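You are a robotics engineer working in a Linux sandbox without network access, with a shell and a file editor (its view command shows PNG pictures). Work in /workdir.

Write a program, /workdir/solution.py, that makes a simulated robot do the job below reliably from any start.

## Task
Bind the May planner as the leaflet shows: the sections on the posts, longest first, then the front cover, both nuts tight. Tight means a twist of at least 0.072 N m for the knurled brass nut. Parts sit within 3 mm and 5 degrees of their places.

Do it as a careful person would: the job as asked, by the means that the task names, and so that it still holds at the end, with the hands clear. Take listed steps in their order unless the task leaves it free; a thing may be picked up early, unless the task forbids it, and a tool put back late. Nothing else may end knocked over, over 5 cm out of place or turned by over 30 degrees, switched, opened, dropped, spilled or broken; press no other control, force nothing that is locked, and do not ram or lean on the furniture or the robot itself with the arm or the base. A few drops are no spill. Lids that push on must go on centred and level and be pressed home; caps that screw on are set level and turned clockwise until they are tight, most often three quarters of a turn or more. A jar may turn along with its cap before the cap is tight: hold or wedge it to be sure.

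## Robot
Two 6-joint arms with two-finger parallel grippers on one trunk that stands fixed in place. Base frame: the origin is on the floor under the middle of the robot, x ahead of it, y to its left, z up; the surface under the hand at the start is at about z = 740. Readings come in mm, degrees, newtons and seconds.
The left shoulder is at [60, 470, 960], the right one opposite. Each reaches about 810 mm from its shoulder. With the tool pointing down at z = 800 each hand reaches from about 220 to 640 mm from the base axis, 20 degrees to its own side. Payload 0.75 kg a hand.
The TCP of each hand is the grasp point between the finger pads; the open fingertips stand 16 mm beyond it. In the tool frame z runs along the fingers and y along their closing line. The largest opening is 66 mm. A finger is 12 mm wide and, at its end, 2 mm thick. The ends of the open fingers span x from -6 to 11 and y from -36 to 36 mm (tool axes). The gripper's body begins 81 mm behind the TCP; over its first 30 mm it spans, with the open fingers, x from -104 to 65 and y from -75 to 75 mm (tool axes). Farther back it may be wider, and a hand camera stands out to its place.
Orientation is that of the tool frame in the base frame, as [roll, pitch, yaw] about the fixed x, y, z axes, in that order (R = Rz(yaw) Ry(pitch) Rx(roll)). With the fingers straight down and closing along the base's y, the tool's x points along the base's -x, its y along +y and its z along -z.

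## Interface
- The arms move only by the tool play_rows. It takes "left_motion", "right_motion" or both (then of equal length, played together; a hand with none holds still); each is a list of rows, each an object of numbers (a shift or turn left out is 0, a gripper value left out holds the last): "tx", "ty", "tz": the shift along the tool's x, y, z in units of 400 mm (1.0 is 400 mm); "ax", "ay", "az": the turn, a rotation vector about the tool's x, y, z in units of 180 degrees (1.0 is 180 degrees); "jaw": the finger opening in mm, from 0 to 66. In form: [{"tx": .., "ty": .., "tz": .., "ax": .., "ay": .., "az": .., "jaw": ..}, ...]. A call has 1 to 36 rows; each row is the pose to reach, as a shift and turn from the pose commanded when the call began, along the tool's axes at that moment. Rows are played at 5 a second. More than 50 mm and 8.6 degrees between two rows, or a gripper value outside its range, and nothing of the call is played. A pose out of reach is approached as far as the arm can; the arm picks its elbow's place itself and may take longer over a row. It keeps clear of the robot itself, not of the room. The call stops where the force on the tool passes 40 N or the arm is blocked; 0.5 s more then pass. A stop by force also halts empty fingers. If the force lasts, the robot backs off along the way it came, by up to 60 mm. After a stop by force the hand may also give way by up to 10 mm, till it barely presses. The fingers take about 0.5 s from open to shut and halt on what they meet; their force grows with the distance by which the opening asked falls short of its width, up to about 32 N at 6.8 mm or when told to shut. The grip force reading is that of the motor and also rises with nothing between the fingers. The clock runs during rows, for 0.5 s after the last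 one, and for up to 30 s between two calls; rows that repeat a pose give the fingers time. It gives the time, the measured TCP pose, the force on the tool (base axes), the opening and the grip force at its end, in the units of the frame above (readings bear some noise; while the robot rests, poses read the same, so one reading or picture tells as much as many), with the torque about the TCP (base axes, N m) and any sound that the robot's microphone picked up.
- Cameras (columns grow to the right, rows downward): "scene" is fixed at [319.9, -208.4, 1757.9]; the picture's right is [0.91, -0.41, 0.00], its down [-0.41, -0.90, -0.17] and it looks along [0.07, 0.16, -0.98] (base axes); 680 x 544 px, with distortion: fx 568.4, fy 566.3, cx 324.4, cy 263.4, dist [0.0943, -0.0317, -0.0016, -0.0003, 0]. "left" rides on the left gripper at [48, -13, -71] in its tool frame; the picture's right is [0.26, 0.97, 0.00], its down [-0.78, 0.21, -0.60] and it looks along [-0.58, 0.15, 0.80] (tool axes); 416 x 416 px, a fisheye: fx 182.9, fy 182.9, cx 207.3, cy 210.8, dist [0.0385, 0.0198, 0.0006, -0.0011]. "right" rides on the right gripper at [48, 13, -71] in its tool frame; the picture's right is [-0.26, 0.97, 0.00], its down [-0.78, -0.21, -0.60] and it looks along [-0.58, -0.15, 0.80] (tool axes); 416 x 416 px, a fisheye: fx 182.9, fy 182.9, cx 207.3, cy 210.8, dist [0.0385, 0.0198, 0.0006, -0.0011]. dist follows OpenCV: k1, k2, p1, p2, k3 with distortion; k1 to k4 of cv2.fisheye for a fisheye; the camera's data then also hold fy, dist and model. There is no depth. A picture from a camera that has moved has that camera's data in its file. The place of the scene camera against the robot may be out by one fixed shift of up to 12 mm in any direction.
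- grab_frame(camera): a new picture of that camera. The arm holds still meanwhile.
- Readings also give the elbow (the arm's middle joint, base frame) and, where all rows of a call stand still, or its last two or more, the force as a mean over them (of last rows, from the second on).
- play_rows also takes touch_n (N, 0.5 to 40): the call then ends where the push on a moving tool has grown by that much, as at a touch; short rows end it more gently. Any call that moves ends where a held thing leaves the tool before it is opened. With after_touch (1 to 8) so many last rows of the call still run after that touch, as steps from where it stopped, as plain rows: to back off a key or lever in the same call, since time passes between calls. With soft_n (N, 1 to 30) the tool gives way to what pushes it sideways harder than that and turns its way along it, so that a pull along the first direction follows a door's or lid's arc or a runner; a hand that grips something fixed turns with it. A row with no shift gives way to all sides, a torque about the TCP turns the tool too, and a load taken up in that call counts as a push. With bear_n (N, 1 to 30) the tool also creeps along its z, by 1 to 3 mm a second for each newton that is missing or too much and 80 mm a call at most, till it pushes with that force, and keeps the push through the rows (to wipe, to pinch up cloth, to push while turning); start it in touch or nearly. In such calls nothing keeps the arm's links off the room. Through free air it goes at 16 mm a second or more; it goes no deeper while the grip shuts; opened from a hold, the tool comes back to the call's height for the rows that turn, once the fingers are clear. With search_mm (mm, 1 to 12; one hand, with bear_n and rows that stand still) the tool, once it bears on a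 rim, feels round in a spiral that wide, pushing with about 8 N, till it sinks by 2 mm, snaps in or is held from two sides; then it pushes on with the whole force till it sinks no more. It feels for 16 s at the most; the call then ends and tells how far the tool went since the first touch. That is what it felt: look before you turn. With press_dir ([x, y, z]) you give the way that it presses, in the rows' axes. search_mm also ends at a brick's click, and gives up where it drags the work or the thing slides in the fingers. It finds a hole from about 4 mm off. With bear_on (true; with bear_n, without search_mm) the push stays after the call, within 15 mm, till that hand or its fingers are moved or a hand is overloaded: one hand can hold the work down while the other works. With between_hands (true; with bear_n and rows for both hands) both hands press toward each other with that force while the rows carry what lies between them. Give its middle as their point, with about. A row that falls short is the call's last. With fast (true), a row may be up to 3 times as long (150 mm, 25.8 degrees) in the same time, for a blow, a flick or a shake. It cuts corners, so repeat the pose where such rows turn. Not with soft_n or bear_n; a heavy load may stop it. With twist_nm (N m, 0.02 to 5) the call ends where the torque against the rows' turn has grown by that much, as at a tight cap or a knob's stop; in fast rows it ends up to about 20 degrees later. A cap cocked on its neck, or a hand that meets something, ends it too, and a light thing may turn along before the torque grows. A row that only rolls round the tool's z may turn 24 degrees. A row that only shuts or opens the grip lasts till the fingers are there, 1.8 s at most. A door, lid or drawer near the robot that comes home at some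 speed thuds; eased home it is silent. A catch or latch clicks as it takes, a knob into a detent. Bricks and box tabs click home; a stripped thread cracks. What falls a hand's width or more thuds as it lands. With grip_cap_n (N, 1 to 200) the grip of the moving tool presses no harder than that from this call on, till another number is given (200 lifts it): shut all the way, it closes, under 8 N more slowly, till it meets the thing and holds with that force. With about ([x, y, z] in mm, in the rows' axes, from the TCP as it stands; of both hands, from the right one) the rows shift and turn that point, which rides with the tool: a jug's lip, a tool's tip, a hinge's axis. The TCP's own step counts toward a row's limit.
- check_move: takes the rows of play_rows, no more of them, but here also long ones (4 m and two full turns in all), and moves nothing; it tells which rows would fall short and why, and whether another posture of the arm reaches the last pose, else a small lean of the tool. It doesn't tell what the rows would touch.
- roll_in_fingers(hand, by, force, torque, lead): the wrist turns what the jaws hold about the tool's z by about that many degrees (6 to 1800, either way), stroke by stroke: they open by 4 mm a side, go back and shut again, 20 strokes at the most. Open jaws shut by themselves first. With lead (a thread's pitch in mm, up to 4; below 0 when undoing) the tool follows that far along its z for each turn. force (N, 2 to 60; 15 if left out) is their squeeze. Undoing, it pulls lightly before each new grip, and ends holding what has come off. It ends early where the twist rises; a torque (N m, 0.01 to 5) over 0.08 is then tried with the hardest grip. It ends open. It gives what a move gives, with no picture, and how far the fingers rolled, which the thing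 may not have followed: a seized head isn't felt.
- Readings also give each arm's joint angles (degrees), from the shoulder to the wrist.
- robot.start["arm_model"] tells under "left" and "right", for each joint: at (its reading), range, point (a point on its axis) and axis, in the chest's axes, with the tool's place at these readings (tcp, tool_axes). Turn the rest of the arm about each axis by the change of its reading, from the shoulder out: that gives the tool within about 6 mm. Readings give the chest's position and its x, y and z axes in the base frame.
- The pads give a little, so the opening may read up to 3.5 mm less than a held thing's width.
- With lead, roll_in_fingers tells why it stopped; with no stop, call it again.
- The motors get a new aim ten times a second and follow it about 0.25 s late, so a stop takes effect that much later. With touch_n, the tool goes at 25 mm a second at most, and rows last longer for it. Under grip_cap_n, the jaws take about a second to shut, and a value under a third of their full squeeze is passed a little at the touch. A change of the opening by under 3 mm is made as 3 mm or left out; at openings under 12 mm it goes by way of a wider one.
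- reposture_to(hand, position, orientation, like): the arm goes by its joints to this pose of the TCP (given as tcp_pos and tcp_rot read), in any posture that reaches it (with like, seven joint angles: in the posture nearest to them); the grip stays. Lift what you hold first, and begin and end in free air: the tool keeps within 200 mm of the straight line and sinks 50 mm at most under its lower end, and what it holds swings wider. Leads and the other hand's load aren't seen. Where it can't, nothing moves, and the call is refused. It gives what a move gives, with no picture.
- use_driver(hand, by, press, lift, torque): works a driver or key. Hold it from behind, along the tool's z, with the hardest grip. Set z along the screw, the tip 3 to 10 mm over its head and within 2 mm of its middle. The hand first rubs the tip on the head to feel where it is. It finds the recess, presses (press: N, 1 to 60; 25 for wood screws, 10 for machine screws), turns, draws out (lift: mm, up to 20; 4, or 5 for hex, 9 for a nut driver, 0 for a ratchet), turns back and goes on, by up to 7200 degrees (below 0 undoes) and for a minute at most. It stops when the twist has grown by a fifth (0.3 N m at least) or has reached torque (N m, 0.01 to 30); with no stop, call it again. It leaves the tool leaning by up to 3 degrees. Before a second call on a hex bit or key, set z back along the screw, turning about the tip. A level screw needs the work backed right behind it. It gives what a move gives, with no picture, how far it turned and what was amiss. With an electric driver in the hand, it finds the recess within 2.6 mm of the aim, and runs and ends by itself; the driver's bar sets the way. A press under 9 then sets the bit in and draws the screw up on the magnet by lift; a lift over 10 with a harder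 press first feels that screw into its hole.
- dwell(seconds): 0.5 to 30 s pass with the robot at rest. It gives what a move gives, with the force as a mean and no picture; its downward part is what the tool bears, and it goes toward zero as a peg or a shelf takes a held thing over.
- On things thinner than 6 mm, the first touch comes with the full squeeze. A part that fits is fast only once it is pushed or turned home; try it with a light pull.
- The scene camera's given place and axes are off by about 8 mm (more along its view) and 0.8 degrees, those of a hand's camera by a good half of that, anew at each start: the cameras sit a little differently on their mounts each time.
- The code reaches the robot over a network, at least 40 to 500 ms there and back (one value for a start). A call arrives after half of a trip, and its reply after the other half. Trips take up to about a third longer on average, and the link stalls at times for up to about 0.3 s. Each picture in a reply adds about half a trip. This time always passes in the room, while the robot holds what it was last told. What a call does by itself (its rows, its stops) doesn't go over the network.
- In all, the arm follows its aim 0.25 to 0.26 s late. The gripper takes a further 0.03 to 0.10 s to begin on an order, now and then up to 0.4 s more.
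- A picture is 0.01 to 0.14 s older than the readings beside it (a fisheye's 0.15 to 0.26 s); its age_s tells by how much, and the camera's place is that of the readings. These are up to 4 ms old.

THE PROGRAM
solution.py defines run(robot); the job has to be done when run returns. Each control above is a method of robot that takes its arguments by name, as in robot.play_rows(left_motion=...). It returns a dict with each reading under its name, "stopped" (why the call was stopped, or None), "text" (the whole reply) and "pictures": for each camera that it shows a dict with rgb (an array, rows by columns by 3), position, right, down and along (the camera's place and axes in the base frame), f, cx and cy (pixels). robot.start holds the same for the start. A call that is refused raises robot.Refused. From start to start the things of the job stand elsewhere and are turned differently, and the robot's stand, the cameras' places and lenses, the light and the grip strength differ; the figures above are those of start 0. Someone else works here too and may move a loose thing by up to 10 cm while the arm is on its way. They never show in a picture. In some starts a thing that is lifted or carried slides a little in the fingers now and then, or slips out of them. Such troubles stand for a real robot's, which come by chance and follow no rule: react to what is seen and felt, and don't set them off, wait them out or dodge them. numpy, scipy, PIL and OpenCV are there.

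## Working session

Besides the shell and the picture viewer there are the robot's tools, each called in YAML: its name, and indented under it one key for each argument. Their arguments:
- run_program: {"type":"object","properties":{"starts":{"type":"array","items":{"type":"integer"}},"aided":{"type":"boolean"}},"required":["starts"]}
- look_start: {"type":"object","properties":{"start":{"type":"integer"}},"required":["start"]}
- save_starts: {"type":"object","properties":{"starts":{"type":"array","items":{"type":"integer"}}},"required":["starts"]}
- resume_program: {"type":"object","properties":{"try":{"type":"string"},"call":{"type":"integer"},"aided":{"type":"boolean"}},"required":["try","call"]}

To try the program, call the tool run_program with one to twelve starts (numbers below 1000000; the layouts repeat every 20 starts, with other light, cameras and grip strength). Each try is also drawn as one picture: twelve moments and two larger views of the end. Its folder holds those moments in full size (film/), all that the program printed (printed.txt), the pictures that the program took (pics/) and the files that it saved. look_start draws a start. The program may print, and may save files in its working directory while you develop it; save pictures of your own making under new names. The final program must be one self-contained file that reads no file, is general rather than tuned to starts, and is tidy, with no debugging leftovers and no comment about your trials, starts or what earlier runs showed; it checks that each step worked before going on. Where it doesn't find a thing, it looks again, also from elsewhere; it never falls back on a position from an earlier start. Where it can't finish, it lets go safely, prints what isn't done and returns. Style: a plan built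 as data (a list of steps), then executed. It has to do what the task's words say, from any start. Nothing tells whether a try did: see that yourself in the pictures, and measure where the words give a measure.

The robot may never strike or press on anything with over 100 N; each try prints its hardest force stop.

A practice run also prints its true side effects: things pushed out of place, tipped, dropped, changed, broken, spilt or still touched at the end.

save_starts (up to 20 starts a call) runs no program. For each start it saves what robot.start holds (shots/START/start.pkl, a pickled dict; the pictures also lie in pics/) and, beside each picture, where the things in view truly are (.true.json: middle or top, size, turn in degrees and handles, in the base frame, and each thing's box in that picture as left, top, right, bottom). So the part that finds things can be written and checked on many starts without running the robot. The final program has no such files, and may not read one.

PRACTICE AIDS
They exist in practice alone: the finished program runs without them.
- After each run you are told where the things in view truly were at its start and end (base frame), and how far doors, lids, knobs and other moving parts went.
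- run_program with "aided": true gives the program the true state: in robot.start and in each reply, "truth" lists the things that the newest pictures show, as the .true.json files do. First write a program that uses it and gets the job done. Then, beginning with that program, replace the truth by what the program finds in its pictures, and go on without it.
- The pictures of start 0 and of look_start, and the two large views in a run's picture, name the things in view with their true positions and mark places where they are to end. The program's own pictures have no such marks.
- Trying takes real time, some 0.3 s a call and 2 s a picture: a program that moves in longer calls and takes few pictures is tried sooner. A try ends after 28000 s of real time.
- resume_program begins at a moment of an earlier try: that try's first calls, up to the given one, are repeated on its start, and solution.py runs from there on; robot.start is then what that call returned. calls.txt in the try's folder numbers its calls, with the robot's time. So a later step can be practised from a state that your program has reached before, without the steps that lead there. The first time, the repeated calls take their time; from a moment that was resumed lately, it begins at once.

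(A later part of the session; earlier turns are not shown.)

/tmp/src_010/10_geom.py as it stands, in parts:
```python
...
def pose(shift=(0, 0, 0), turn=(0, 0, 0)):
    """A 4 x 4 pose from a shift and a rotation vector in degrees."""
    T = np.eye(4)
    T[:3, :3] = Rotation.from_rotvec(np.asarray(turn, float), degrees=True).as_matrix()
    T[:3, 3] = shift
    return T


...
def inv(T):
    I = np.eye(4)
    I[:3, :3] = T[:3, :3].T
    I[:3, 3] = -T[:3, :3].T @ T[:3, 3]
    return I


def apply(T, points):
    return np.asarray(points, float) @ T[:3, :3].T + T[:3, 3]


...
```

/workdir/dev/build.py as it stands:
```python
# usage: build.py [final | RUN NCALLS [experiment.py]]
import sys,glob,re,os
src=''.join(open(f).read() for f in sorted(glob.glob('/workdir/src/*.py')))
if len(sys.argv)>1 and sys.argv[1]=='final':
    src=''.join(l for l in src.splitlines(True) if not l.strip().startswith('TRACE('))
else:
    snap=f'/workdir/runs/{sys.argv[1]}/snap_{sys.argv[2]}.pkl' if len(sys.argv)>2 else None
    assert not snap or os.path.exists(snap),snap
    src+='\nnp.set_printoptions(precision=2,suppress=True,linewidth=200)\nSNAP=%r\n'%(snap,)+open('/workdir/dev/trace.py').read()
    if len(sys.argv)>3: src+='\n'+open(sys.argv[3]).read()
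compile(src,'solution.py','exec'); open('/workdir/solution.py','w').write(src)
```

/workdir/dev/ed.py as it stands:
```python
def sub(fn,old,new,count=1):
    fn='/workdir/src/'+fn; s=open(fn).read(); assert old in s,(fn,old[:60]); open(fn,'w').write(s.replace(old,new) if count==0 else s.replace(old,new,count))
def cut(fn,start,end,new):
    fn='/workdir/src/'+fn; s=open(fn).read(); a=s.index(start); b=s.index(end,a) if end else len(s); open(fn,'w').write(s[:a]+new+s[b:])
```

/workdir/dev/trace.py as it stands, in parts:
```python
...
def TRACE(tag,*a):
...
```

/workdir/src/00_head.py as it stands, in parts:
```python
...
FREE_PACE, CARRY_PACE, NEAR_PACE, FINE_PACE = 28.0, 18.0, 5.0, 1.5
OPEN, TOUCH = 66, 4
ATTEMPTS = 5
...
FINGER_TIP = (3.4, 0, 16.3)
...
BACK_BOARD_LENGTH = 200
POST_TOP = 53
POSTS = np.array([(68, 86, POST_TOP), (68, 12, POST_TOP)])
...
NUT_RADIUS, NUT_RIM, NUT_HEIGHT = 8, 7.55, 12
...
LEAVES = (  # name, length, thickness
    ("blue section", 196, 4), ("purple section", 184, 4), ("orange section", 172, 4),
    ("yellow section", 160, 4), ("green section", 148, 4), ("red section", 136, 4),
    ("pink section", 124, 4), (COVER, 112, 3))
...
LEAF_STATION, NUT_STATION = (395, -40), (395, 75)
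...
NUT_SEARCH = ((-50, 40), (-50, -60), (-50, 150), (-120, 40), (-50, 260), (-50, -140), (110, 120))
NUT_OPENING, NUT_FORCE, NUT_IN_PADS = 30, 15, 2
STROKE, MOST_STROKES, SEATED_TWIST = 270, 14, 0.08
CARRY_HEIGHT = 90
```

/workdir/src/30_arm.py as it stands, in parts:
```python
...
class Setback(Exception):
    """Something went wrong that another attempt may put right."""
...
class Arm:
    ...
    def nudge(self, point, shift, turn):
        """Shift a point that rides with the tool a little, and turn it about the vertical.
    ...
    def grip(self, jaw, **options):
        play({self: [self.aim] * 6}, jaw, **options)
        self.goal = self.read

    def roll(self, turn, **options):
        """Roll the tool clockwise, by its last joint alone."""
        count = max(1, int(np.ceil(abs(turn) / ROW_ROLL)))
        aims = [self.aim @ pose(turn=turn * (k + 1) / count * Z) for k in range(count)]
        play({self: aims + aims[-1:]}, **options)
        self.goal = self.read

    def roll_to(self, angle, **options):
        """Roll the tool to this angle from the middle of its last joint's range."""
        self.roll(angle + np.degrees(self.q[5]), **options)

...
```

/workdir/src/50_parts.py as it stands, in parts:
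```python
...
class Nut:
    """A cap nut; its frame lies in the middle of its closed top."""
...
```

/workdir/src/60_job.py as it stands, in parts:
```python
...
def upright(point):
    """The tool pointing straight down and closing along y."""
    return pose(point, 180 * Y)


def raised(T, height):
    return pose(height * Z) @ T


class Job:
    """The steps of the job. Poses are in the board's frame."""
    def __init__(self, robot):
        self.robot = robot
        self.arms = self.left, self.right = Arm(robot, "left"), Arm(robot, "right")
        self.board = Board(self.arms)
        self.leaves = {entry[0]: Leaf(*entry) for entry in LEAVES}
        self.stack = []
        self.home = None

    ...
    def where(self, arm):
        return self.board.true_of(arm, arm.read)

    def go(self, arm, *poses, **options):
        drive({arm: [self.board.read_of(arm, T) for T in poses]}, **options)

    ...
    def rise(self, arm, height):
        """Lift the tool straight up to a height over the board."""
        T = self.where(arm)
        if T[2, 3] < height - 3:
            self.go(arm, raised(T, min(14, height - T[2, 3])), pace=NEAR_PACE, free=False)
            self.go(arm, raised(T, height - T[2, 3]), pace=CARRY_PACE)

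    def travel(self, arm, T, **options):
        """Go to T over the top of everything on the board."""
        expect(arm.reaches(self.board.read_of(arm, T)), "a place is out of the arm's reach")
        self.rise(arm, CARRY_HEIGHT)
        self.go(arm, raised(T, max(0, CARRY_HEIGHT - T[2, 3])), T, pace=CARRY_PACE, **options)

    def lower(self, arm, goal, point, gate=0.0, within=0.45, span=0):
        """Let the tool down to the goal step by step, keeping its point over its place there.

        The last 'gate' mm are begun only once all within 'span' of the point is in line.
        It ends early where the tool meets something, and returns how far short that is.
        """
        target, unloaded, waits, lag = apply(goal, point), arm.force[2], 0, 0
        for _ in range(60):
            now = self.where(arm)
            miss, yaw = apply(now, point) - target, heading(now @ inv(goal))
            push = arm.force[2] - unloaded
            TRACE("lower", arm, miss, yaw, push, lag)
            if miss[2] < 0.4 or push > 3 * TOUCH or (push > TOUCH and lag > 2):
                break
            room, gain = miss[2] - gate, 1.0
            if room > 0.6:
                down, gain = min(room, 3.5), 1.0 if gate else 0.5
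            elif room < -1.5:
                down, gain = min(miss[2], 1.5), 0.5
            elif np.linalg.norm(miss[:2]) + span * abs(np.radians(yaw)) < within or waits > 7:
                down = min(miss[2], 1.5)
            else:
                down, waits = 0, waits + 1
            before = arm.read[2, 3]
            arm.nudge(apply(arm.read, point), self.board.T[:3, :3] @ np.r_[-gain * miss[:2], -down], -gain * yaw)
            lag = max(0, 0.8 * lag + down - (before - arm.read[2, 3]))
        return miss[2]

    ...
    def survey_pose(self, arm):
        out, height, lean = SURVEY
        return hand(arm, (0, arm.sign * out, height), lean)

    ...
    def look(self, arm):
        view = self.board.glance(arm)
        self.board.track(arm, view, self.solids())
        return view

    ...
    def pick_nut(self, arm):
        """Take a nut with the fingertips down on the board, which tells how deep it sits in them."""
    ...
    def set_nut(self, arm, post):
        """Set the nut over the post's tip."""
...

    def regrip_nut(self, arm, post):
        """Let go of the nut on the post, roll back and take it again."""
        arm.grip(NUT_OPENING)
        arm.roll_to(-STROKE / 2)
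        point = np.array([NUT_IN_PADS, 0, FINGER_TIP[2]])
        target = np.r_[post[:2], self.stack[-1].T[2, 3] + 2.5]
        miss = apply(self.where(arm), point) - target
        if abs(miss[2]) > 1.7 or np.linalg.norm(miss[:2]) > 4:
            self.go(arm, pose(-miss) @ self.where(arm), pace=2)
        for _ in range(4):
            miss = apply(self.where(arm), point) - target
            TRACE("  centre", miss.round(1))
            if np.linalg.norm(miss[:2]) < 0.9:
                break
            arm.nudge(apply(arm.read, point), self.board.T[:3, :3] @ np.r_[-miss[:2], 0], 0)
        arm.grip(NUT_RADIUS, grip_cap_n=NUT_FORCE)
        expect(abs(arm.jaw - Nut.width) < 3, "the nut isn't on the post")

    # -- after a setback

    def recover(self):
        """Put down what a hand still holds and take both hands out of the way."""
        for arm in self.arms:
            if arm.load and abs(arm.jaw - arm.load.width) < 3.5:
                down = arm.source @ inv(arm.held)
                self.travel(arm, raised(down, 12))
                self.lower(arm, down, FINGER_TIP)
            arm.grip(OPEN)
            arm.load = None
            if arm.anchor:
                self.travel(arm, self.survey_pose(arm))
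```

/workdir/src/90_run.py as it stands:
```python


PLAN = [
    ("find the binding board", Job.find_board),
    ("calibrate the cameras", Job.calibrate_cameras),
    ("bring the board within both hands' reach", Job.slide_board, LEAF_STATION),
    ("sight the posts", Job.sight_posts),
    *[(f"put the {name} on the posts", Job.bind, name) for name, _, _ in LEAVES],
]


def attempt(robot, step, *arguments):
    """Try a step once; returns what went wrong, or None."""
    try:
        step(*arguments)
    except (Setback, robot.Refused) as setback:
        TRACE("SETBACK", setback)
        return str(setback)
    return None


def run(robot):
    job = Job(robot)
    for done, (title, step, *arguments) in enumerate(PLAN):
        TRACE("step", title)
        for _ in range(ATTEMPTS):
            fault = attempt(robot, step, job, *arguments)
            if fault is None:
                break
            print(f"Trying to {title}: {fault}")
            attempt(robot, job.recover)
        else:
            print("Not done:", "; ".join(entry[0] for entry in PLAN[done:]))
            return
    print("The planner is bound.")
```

resume_program:
  try: "012_start0"
  call: 420
  aided: true

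```text
start 0: the program ran to its end; ended at 1069 s after 167 calls; force stops 0; side effects: none; picture: runs/018_start0/film.png
truly, at the start (base frame, mm): blue planner section middle [397.0, 230.0, 760.0], turned -90.0 degrees; purple planner section middle [313.0, -280.0, 760.0], turned -90.0 degrees; orange planner section middle [483.0, -280.0, 760.0], turned -90.0 degrees; yellow planner section middle [567.0, 230.0, 760.0], turned -90.0 degrees; green planner section middle [312.0, 230.0, 760.0], turned -90.0 degrees; red planner section middle [568.0, -280.0, 760.0], turned -90.0 degrees; pink planner section middle [398.0, -280.0, 760.0], turned -90.0 degrees; planner front cover middle [482.0, 230.0, 759.0], turned -90.0 degrees; knurled brass nut middle [380.0, 15.0, 755.0], turned 90.0 degrees; knurled brass nut middle [380.0, -65.0, 755.0], turned 90.0 degrees; binding board middle [440.0, -25.0, 752.0], turned -90.0 degrees; planner back board middle [490.0, -25.0, 781.0], turned -90.0 degrees
truly, at the end (base frame, mm): blue planner section middle [444.0, 77.0, 766.0], turned -91.0 degrees; purple planner section middle [444.0, 83.0, 770.0], turned -91.0 degrees; orange planner section middle [444.0, 89.0, 774.0], turned -91.0 degrees; yellow planner section middle [444.0, 95.0, 778.0], turned -91.0 degrees; green planner section middle [444.0, 101.0, 782.0], turned -91.0 degrees; red planner section middle [444.0, 107.0, 786.0], turned -91.0 degrees; pink planner section middle [444.0, 113.0, 790.0], turned -91.0 degrees; planner front cover middle [444.0, 119.0, 793.0], turned -91.0 degrees; knurled brass nut middle [463.0, 161.0, 801.0], turned 48.0 degrees; knurled brass nut middle [334.0, 36.0, 755.0], turned 89.0 degrees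; planner back board middle [444.0, 75.0, 781.0], turned -91.0 degrees; binding board middle [394.0, 75.0, 752.0], turned -91.0 degrees; binding leaflet middle [803.0, -57.0, 873.0], turned -77.0 degrees
The planner is bound.
```

```bash
cd /workdir; sed -n '/in hand/,$p' runs/018_start0/dbg.txt | grep -v "centre\| low "| cut -d' ' -f2- | cut -c1-200
```

```text
in hand [ 2.59 -0.09  4.38]
track left 118/118 0.09 at [ 73.  84. 106.] inn [ 0.9 -1.2  0.3 -0.2  0.2 -0.3] sig [0.2 0.1 0.1]
nutfit left 32/36 0.93 inn [ 0.2  0.1 -0.  -0.  -0.   0. ] sig [0.1 0.1 0.2 0.1 0.1 0.1]
in hand [2.39 0.01 4.43]
track left 59/59 0.09 at [69. 86. 80.] inn [-0.2  0.6  0.4  0.  -0.   0.1] sig [0.2 0.2 0.3]
set -1.7759048228055292
set [ 0.4 -0.2 -1.6] J6 36.5 jaw 15.3 16.4 F [-0.5  1.6  5.2] twist -0.02
TRUTH [{'yaw': 88.0, 'tilt': 0, 'foot_top_z': [799.0, 812.0]}]
rolled [ 3.4 -0.4 -2.6] J6 -134.4 jaw 15.3 15.1 F [-2.   1.6  4.7] twist 0.04
rolled [-1.3  0.2 -5.1] J6 -134.9 jaw 15.3 15.6 F [ 1.3 -1.1 -0.6] twist -0.02
rolled [ 0.9  0.2 -4.5] J6 -134.7 jaw 15.3 15.5 F [ 1.2 -0.9  0.1] twist 0.06
rolled [ 1.3  0.1 -3.3] J6 -134.3 jaw 15.3 15.8 F [ 0.  -0.6 -0.6] twist 0.05
rolled [ 0.8  0.6 -4.1] J6 -134.7 jaw 14.4 13.1 F [ 0.1 -3.4 -0.6] twist 0.06
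rolled [-0.7  0.5 -3.4] J6 -134.5 jaw 14.4 15.8 F [ 0.5 -1.6  0.1] twist 0.04
rolled [-0.1  0.2 -3.6] J6 -134.4 jaw 14.6 12.9 F [-1.4  0.3  0.2] twist 0.06
rolled [-0.4  0.3 -4.6] J6 -134.7 jaw 14.4 16.1 F [-0.5 -0.7 -0.7] twist 0.06
stopped in row 9 (left hand): the torque grew by the amount asked; the commanded pose is now the measured one
stop [-1.6  1.3 -5.6] J6 -4.0 jaw 14.6 16.1 F [ 0.9  0.5 -1.5] twist -0.15
TRUTH [{'yaw': 71.0, 'tilt': 0, 'foot_top_z': [795.0, 807.0]}]
grip [-0.6  1.2 -5.5] J6 135.1 jaw 14.6 15.5 F [-0.4  1.3 -0.4] twist -0.06
TRUTH [{'yaw': 71.0, 'tilt': 0, 'foot_top_z': [795.0, 807.0]}]
15 
[[ 0.66  1.57  2.38  3.49  4.65  5.25  6.58  6.83  8.49  9.27 11.94 13.95 16.65 19.33 21.72 24.69 26.69 29.07 31.87 34.85 36.62 39.19]
[ 0.01  0.01 -0.04 -0.06 -0.1  -0.1  -0.1  -0.11 -0.07 -0.1  -0.11 -0.13 -0.12 -0.1  -0.13 -0.1  -0.08 -0.12 -0.1  -0.06 -0.06 -0.06]
[14.6  14.6  14.4  14.4  14.4  14.4  14.4  14.4  14.4  14.4  14.6  14.7  14.8  15.   15.1  15.3  15.3  15.3  15.3  15.3  15.3  15.3 ]]
end [-0.3  1.1 -4.8] J6 95.8 jaw 15.3 15.7 F [ 0.7 -0.2 -0.7] twist 0.06
TRUTH [{'yaw': 67.0, 'tilt': 0, 'foot_top_z': [795.0, 807.0]}]
grip [ 0.6 -0.5 -5.4] J6 135.2 jaw 14.8 20.2 F [-0.3  0.6  1.8] twist -0.04
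TRUTH [{'yaw': 67.0, 'tilt': 0, 'foot_top_z': [795.0, 807.0]}]
32 
[[ 0.47  1.94  2.86  3.67  4.79  6.01  6.7   7.18  8.63  9.41 11.76 14.09 17.15 19.18 21.46 24.37 26.59 28.85 31.77 34.17 36.45 39.36]
[-0.    0.01  0.01  0.06 -0.01 -0.   -0.08 -0.12 -0.08 -0.13 -0.18 -0.15 -0.22 -0.25 -0.25 -0.23 -0.2  -0.25 -0.27 -0.21 -0.23 -0.2 ]
[14.8  14.6  14.6  14.6  14.4  14.1  14.1  14.1  14.1  14.1  14.1  14.1  14.1  14.1  14.1  14.1  14.1  14.1  14.3  14.4  14.6  14.8 ]]
end [-0.  -0.  -4.9] J6 95.6 jaw 14.8 32.1 F [ 1.8 -0.4  2.4] twist 0.2
TRUTH [{'yaw': 48.0, 'tilt': 0, 'foot_top_z': [795.0, 807.0]}]
TRUTH [{'yaw': 48.0, 'tilt': 0, 'foot_top_z': [795.0, 807.0]}]
```

```bash
cd /workdir; python - <<'E'
exec(open('/workdir/dev/ed.py').read())
sub('00_head.py','NUT_OPENING, NUT_FORCE, NUT_IN_PADS = 30, 15, 2\nSTROKE, MOST_STROKES, SEATED_TWIST = 270, 14, 0.08','NUT_OPENING, NUT_FORCE, NUT_IN_PADS = 30, 21, 2\nSTROKE, MOST_STROKES = 270, 14\nSEATED_TWIST, FINAL_TWIST = 0.07, 0.125')
sub('00_head.py','OPEN, TOUCH = 66, 4','OPEN, HARDEST_GRIP, TOUCH = 66, 200, 4')
cut('60_job.py','    def regrip_nut(','    # -- after a setback','''    def return_to_nut(self, arm, post, angle):
        """Let go of the nut on the post, roll back to this angle and put the fingers round it again."""
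        arm.grip(NUT_OPENING)
        arm.roll_to(angle)
        point = np.array([NUT_IN_PADS, 0, FINGER_TIP[2]])
        target = np.r_[post[:2], STACK_TOP + 3]
        miss = apply(self.where(arm), point) - target
        if abs(miss[2]) > 1.7 or np.linalg.norm(miss[:2]) > 4:
            self.go(arm, pose(-miss) @ self.where(arm), pace=2)
        for _ in range(4):
            miss = apply(self.where(arm), point) - target
            TRACE("  centre", miss.round(1))
            if np.linalg.norm(miss[:2]) < 0.9:
                break
            arm.nudge(apply(arm.read, point), self.board.T[:3, :3] @ np.r_[-miss[:2], 0], 0)

    def grip_nut(self, arm, number, force):
        arm.grip(NUT_RADIUS - 2, grip_cap_n=force)
        if abs(arm.jaw - Nut.width) > 3:
            self.capped.discard(number)
            raise Setback("the nut isn't on the post")

    def tighten_nut(self, arm, number):
        """Turn on by small steps; tells whether the nut took the full twist, over the joint's own friction."""
        self.return_to_nut(arm, POSTS[number], -STROKE / 2)
        twists = []
        for _ in range(6):
            arm.roll(1.5)
            twists.append(arm.twist)
        friction = np.mean(twists[1:])
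        self.grip_nut(arm, number, HARDEST_GRIP)
        for _ in range(24):
            arm.roll(2)
            twists.append(arm.twist)
            if np.mean(twists[-3:]) - friction >= FINAL_TWIST:
                TRACE("twists", np.round(twists, 2))
                return True
        TRACE("twists", np.round(twists, 2))
        return False

    def fasten(self, number):
        arm, post = self.left, POSTS[number]
        if number in self.capped:
            self.travel(arm, upright(post + 30 * Z), jaw=NUT_OPENING)
            self.look(arm)
            self.return_to_nut(arm, post, -STROKE / 2)
            self.grip_nut(arm, number, NUT_FORCE)
        else:
            self.pick_nut(arm)
            self.set_nut(arm, post)
            self.capped.add(number)
        for _ in range(MOST_STROKES):
            try:
                arm.roll_to(STROKE / 2, twist_nm=SEATED_TWIST)
                TRACE("stroke", arm.jaw, arm.twist, arm.force)
            except Setback:
                TRACE("stroke stopped", arm.jaw, arm.twist, np.degrees(arm.q[5]).round())
                if self.tighten_nut(arm, number):
                    self.withdraw(arm)
                    return
            self.return_to_nut(arm, post, -STROKE / 2)
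            self.grip_nut(arm, number, NUT_FORCE)
        raise Setback("the nut doesn't get tight")

''')
cut('60_job.py','    def recover(self):',None,'''    def recover(self):
        """Put down what a hand still holds and take both hands out of the way."""
        for arm in self.arms:
            if arm.load and abs(arm.jaw - arm.load.width) < 3.5:
                down = arm.source @ inv(arm.held)
                self.travel(arm, raised(down, 12))
                self.lower(arm, down, FINGER_TIP)
            if arm.anchor:
                self.withdraw(arm)
''')
sub('60_job.py','''    def lower(self, arm, goal''','''    def withdraw(self, arm):
        """Let go and take the hand back over its own end of the board."""
        arm.grip(min(OPEN, arm.jaw + 15))
        arm.load = None
        self.rise(arm, CARRY_HEIGHT)
        if abs(np.degrees(arm.q[5])) > 100:
            arm.roll_to(-60)
        self.travel(arm, self.survey_pose(arm), jaw=OPEN)

    def lower(self, arm, goal''')
sub('60_job.py','''        self.stack = []
''','''        self.stack, self.capped = [], set()
''')
sub('60_job.py','self.stack[-1].T[2, 3]','STACK_TOP') if False else None
sub('00_head.py','POST_TOP = 53','STACK_TOP, POST_TOP = 46, 53')
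sub('90_run.py','''in LEAVES],
''','''in LEAVES],
    ("bring the posts within upright reach", Job.slide_board, NUT_STATION),
    ("screw the first nut tight", Job.fasten, 0),
    ("screw the second nut tight", Job.fasten, 1),
    ("slide the board back to its place", Job.slide_board, None),
''')
E
python dev/build.py
```

```text
(no output)
```

run_program:
  starts: [1,18,7,4]

```text
start 1: the program ran to its end; ended at 301 s after 206 calls; force stops 0; side effects: none; picture: runs/019_start1/film.png
truly, at the start (base frame, mm): blue planner section middle [447.0, 230.0, 760.0], turned -90.0 degrees; purple planner section middle [363.0, -280.0, 760.0], turned -90.0 degrees; orange planner section middle [533.0, -280.0, 760.0], turned -90.0 degrees; yellow planner section middle [617.0, 230.0, 760.0], turned -90.0 degrees; green planner section middle [362.0, 230.0, 760.0], turned -90.0 degrees; red planner section middle [618.0, -280.0, 760.0], turned -90.0 degrees; pink planner section middle [448.0, -280.0, 760.0], turned -90.0 degrees; planner front cover middle [532.0, 230.0, 759.0], turned -90.0 degrees; knurled brass nut middle [440.0, 91.0, 755.0], turned 33.0 degrees; knurled brass nut middle [430.0, -65.0, 755.0], turned 90.0 degrees; binding board middle [490.0, -25.0, 752.0], turned -90.0 degrees; planner back board middle [540.0, -25.0, 781.0], turned -90.0 degrees
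truly, at the end (base frame, mm): blue planner section middle [457.0, -38.0, 766.0], turned -88.0 degrees; purple planner section middle [458.0, -31.0, 791.0], turned -89.0 degrees; orange planner section middle [458.0, -295.0, 760.0], turned -88.0 degrees; yellow planner section middle [531.0, 217.0, 760.0], turned -88.0 degrees; green planner section middle [277.0, 210.0, 760.0], turned -88.0 degrees; red planner section middle [546.0, -292.0, 760.0], turned -88.0 degrees; pink planner section middle [372.0, -298.0, 760.0], turned -88.0 degrees; planner front cover middle [444.0, 215.0, 759.0], turned -89.0 degrees; knurled brass nut middle [354.0, 73.0, 755.0], turned 34.0 degrees; knurled brass nut middle [348.0, -83.0, 755.0], turned 92.0 degrees; planner back board middle [458.0, -40.0, 781.0], turned -89.0 degrees; binding board middle [407.0, -41.0, 752.0], turned -88.0 degrees; binding leaflet middle [856.0, -48.0, 873.0], turned -109.0 degrees
Trying to put the blue section on the posts: the blue section doesn't lie on the stack
Trying to put the purple section on the posts: the purple section doesn't lie on the stack
Trying to put the purple section on the posts: row 1 steps farther than a row can; nothing moved
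Trying to put the purple section on the posts: row 1 steps farther than a row can; nothing moved
Trying to put the purple section on the posts: row 1 steps farther than a row can; nothing moved
Trying to put the purple section on the posts: row 1 steps farther than a row can; nothing moved
Not done: put the purple section on the posts; put the orange section on the posts; put the yellow section on the posts; put the green section on the posts; put the red section on the posts; put the pink section on the posts; put the front cover on the posts; bring the posts within upright reach; screw the first nut tight; screw the second nut tight; slide the board back to its place

start 18: the program ran to its end; ended at 291 s after 187 calls; force stops 0; side effects: none; picture: runs/019_start18/film.png
truly, at the start (base frame, mm): blue planner section middle [497.0, 180.0, 760.0], turned -90.0 degrees; purple planner section middle [413.0, -330.0, 760.0], turned -90.0 degrees; orange planner section middle [583.0, -330.0, 760.0], turned -90.0 degrees; yellow planner section middle [667.0, 180.0, 760.0], turned -90.0 degrees; green planner section middle [412.0, 180.0, 760.0], turned -90.0 degrees; red planner section middle [668.0, -330.0, 760.0], turned -90.0 degrees; pink planner section middle [498.0, -330.0, 760.0], turned -90.0 degrees; planner front cover middle [582.0, 180.0, 759.0], turned -90.0 degrees; knurled brass nut middle [492.0, 25.0, 755.0], turned -170.0 degrees; knurled brass nut middle [480.0, -115.0, 755.0], turned 90.0 degrees; binding board middle [540.0, -75.0, 752.0], turned -90.0 degrees; planner back board middle [590.0, -75.0, 781.0], turned -90.0 degrees
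truly, at the end (base frame, mm): blue planner section middle [454.0, -39.0, 792.0], turned -89.0 degrees; purple planner section middle [284.0, -300.0, 760.0], turned -89.0 degrees; orange planner section middle [452.0, -298.0, 760.0], turned -89.0 degrees; yellow planner section middle [533.0, 212.0, 760.0], turned -90.0 degrees; green planner section middle [276.0, 210.0, 760.0], turned -90.0 degrees; red planner section middle [542.0, -297.0, 760.0], turned -89.0 degrees; pink planner section middle [365.0, -299.0, 760.0], turned -89.0 degrees; planner front cover middle [445.0, 212.0, 759.0], turned -90.0 degrees; knurled brass nut middle [353.0, 56.0, 755.0], turned -169.0 degrees; knurled brass nut middle [343.0, -84.0, 755.0], turned 91.0 degrees; planner back board middle [453.0, -42.0, 781.0], turned -89.0 degrees; binding board middle [402.0, -43.0, 752.0], turned -89.0 degrees
Trying to put the blue section on the posts: the blue section doesn't lie on the stack
Trying to put the blue section on the posts: the blue section doesn't lie on the stack
Trying to put the blue section on the posts: row 1 steps farther than a row can; nothing moved
Trying to put the blue section on the posts: row 1 steps farther than a row can; nothing moved
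Trying to put the blue section on the posts: row 1 steps farther than a row can; nothing moved
Not done: put the blue section on the posts; put the purple section on the posts; put the orange section on the posts; put the yellow section on the posts; put the green section on the posts; put the red section on the posts; put the pink section on the posts; put the front cover on the posts; bring the posts within upright reach; screw the first nut tight; screw the second nut tight; slide the board back to its place

start 7: the program ran to its end; ended at 1015 s after 617 calls; force stops 0; side effects: none; picture: runs/019_start7/film.png
truly, at the start (base frame, mm): blue planner section middle [447.0, 180.0, 760.0], turned -90.0 degrees; purple planner section middle [363.0, -330.0, 760.0], turned -90.0 degrees; orange planner section middle [533.0, -330.0, 760.0], turned -90.0 degrees; yellow planner section middle [617.0, 180.0, 760.0], turned -90.0 degrees; green planner section middle [362.0, 180.0, 760.0], turned -90.0 degrees; red planner section middle [618.0, -330.0, 760.0], turned -90.0 degrees; pink planner section middle [448.0, -330.0, 760.0], turned -90.0 degrees; planner front cover middle [532.0, 180.0, 759.0], turned -90.0 degrees; knurled brass nut middle [447.0, 49.0, 755.0], turned -145.0 degrees; knurled brass nut middle [430.0, -115.0, 755.0], turned 90.0 degrees; binding board middle [490.0, -75.0, 752.0], turned -90.0 degrees; planner back board middle [540.0, -75.0, 781.0], turned -90.0 degrees
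truly, at the end (base frame, mm): blue planner section middle [449.0, 86.0, 766.0], turned -91.0 degrees; purple planner section middle [450.0, 92.0, 770.0], turned -91.0 degrees; orange planner section middle [450.0, 98.0, 774.0], turned -91.0 degrees; yellow planner section middle [450.0, 104.0, 778.0], turned -91.0 degrees; green planner section middle [450.0, 110.0, 782.0], turned -90.0 degrees; red planner section middle [450.0, 116.0, 786.0], turned -90.0 degrees; pink planner section middle [450.0, 122.0, 790.0], turned -90.0 degrees; planner front cover middle [449.0, 128.0, 793.0], turned -90.0 degrees; knurled brass nut middle [357.0, 198.0, 755.0], turned -157.0 degrees; knurled brass nut middle [468.0, 170.0, 801.0], turned 95.0 degrees; ink pad block middle [610.0, 672.0, 752.0], turned -90.0 degrees; planner back board middle [449.0, 84.0, 781.0], turned -91.0 degrees; binding board middle [399.0, 84.0, 752.0], turned -91.0 degrees
Trying to screw the first nut tight: the nut has shifted in the fingers
Trying to screw the first nut tight: the nut has shifted in the fingers
Trying to screw the first nut tight: the nut isn't on the post
Trying to screw the first nut tight: the nut isn't where it was
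Trying to screw the first nut tight: the nut won't go on the post
Not done: screw the first nut tight; screw the second nut tight; slide the board back to its place

start 4: the program ran to its end; ended at 496 s after 281 calls; force stops 0; side effects: none; picture: runs/019_start4/film.png
truly, at the start (base frame, mm): blue planner section middle [398.0, 230.0, 760.0], turned -90.0 degrees; purple planner section middle [313.0, -280.0, 760.0], turned -90.0 degrees; orange planner section middle [483.0, -280.0, 760.0], turned -90.0 degrees; yellow planner section middle [568.0, 230.0, 760.0], turned -90.0 degrees; green planner section middle [313.0, 230.0, 760.0], turned -90.0 degrees; red planner section middle [568.0, -280.0, 760.0], turned -90.0 degrees; pink planner section middle [398.0, -280.0, 760.0], turned -90.0 degrees; planner front cover middle [482.0, 230.0, 759.0], turned -90.0 degrees; knurled brass nut middle [387.0, 75.0, 755.0], turned 42.0 degrees; knurled brass nut middle [398.0, -73.0, 755.0], turned 161.0 degrees; binding board middle [440.0, -25.0, 752.0], turned -90.0 degrees; planner back board middle [490.0, -25.0, 781.0], turned -90.0 degrees
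truly, at the end (base frame, mm): blue planner section middle [449.0, -39.0, 766.0], turned -90.0 degrees; purple planner section middle [449.0, -33.0, 770.0], turned -90.0 degrees; orange planner section middle [449.0, -27.0, 774.0], turned -90.0 degrees; yellow planner section middle [450.0, -21.0, 790.0], turned -90.0 degrees; green planner section middle [272.0, 213.0, 760.0], turned -90.0 degrees; red planner section middle [528.0, -296.0, 760.0], turned -90.0 degrees; pink planner section middle [358.0, -297.0, 760.0], turned -90.0 degrees; planner front cover middle [440.0, 214.0, 759.0], turned -90.0 degrees; knurled brass nut middle [345.0, 58.0, 755.0], turned 42.0 degrees; knurled brass nut middle [357.0, -90.0, 755.0], turned 162.0 degrees; planner back board middle [449.0, -41.0, 781.0], turned -90.0 degrees; binding board middle [399.0, -42.0, 752.0], turned -90.0 degrees; binding leaflet middle [777.0, -66.0, 873.0], turned -103.0 degrees
Trying to put the yellow section on the posts: the yellow section doesn't lie on the stack
Trying to put the yellow section on the posts: the yellow section doesn't lie on the stack
Trying to put the yellow section on the posts: row 1 steps farther than a row can; nothing moved
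Trying to put the yellow section on the posts: row 1 steps farther than a row can; nothing moved
Trying to put the yellow section on the posts: row 1 steps farther than a row can; nothing moved
Not done: put the yellow section on the posts; put the green section on the posts; put the red section on the posts; put the pink section on the posts; put the front cover on the posts; bring the posts within upright reach; screw the first nut tight; screw the second nut tight; slide the board back to its place
```

```bash
cd /workdir; ls; ls runs | tail -10; wc -l src/*.py; ls runs/019_start1 | head -30
```

```text
dev
pics
runs
shots
solution.py
src
start0
013_start0
014_start0
015_start0
016_start0
017_start0
018_start0
019_start1
019_start18
019_start4
019_start7
   59 src/00_head.py
   73 src/10_geom.py
  252 src/20_view.py
  197 src/30_arm.py
  138 src/40_board.py
  135 src/50_parts.py
  472 src/60_job.py
   39 src/90_run.py
 1365 total
calls.txt
dbg.txt
film
film.png
log.pkl
pics
printed.txt
snap_0.pkl
snap_13.pkl
snap_133.pkl
snap_197.pkl
snap_32.pkl
snap_4.pkl
snap_46.pkl
solution.py
```

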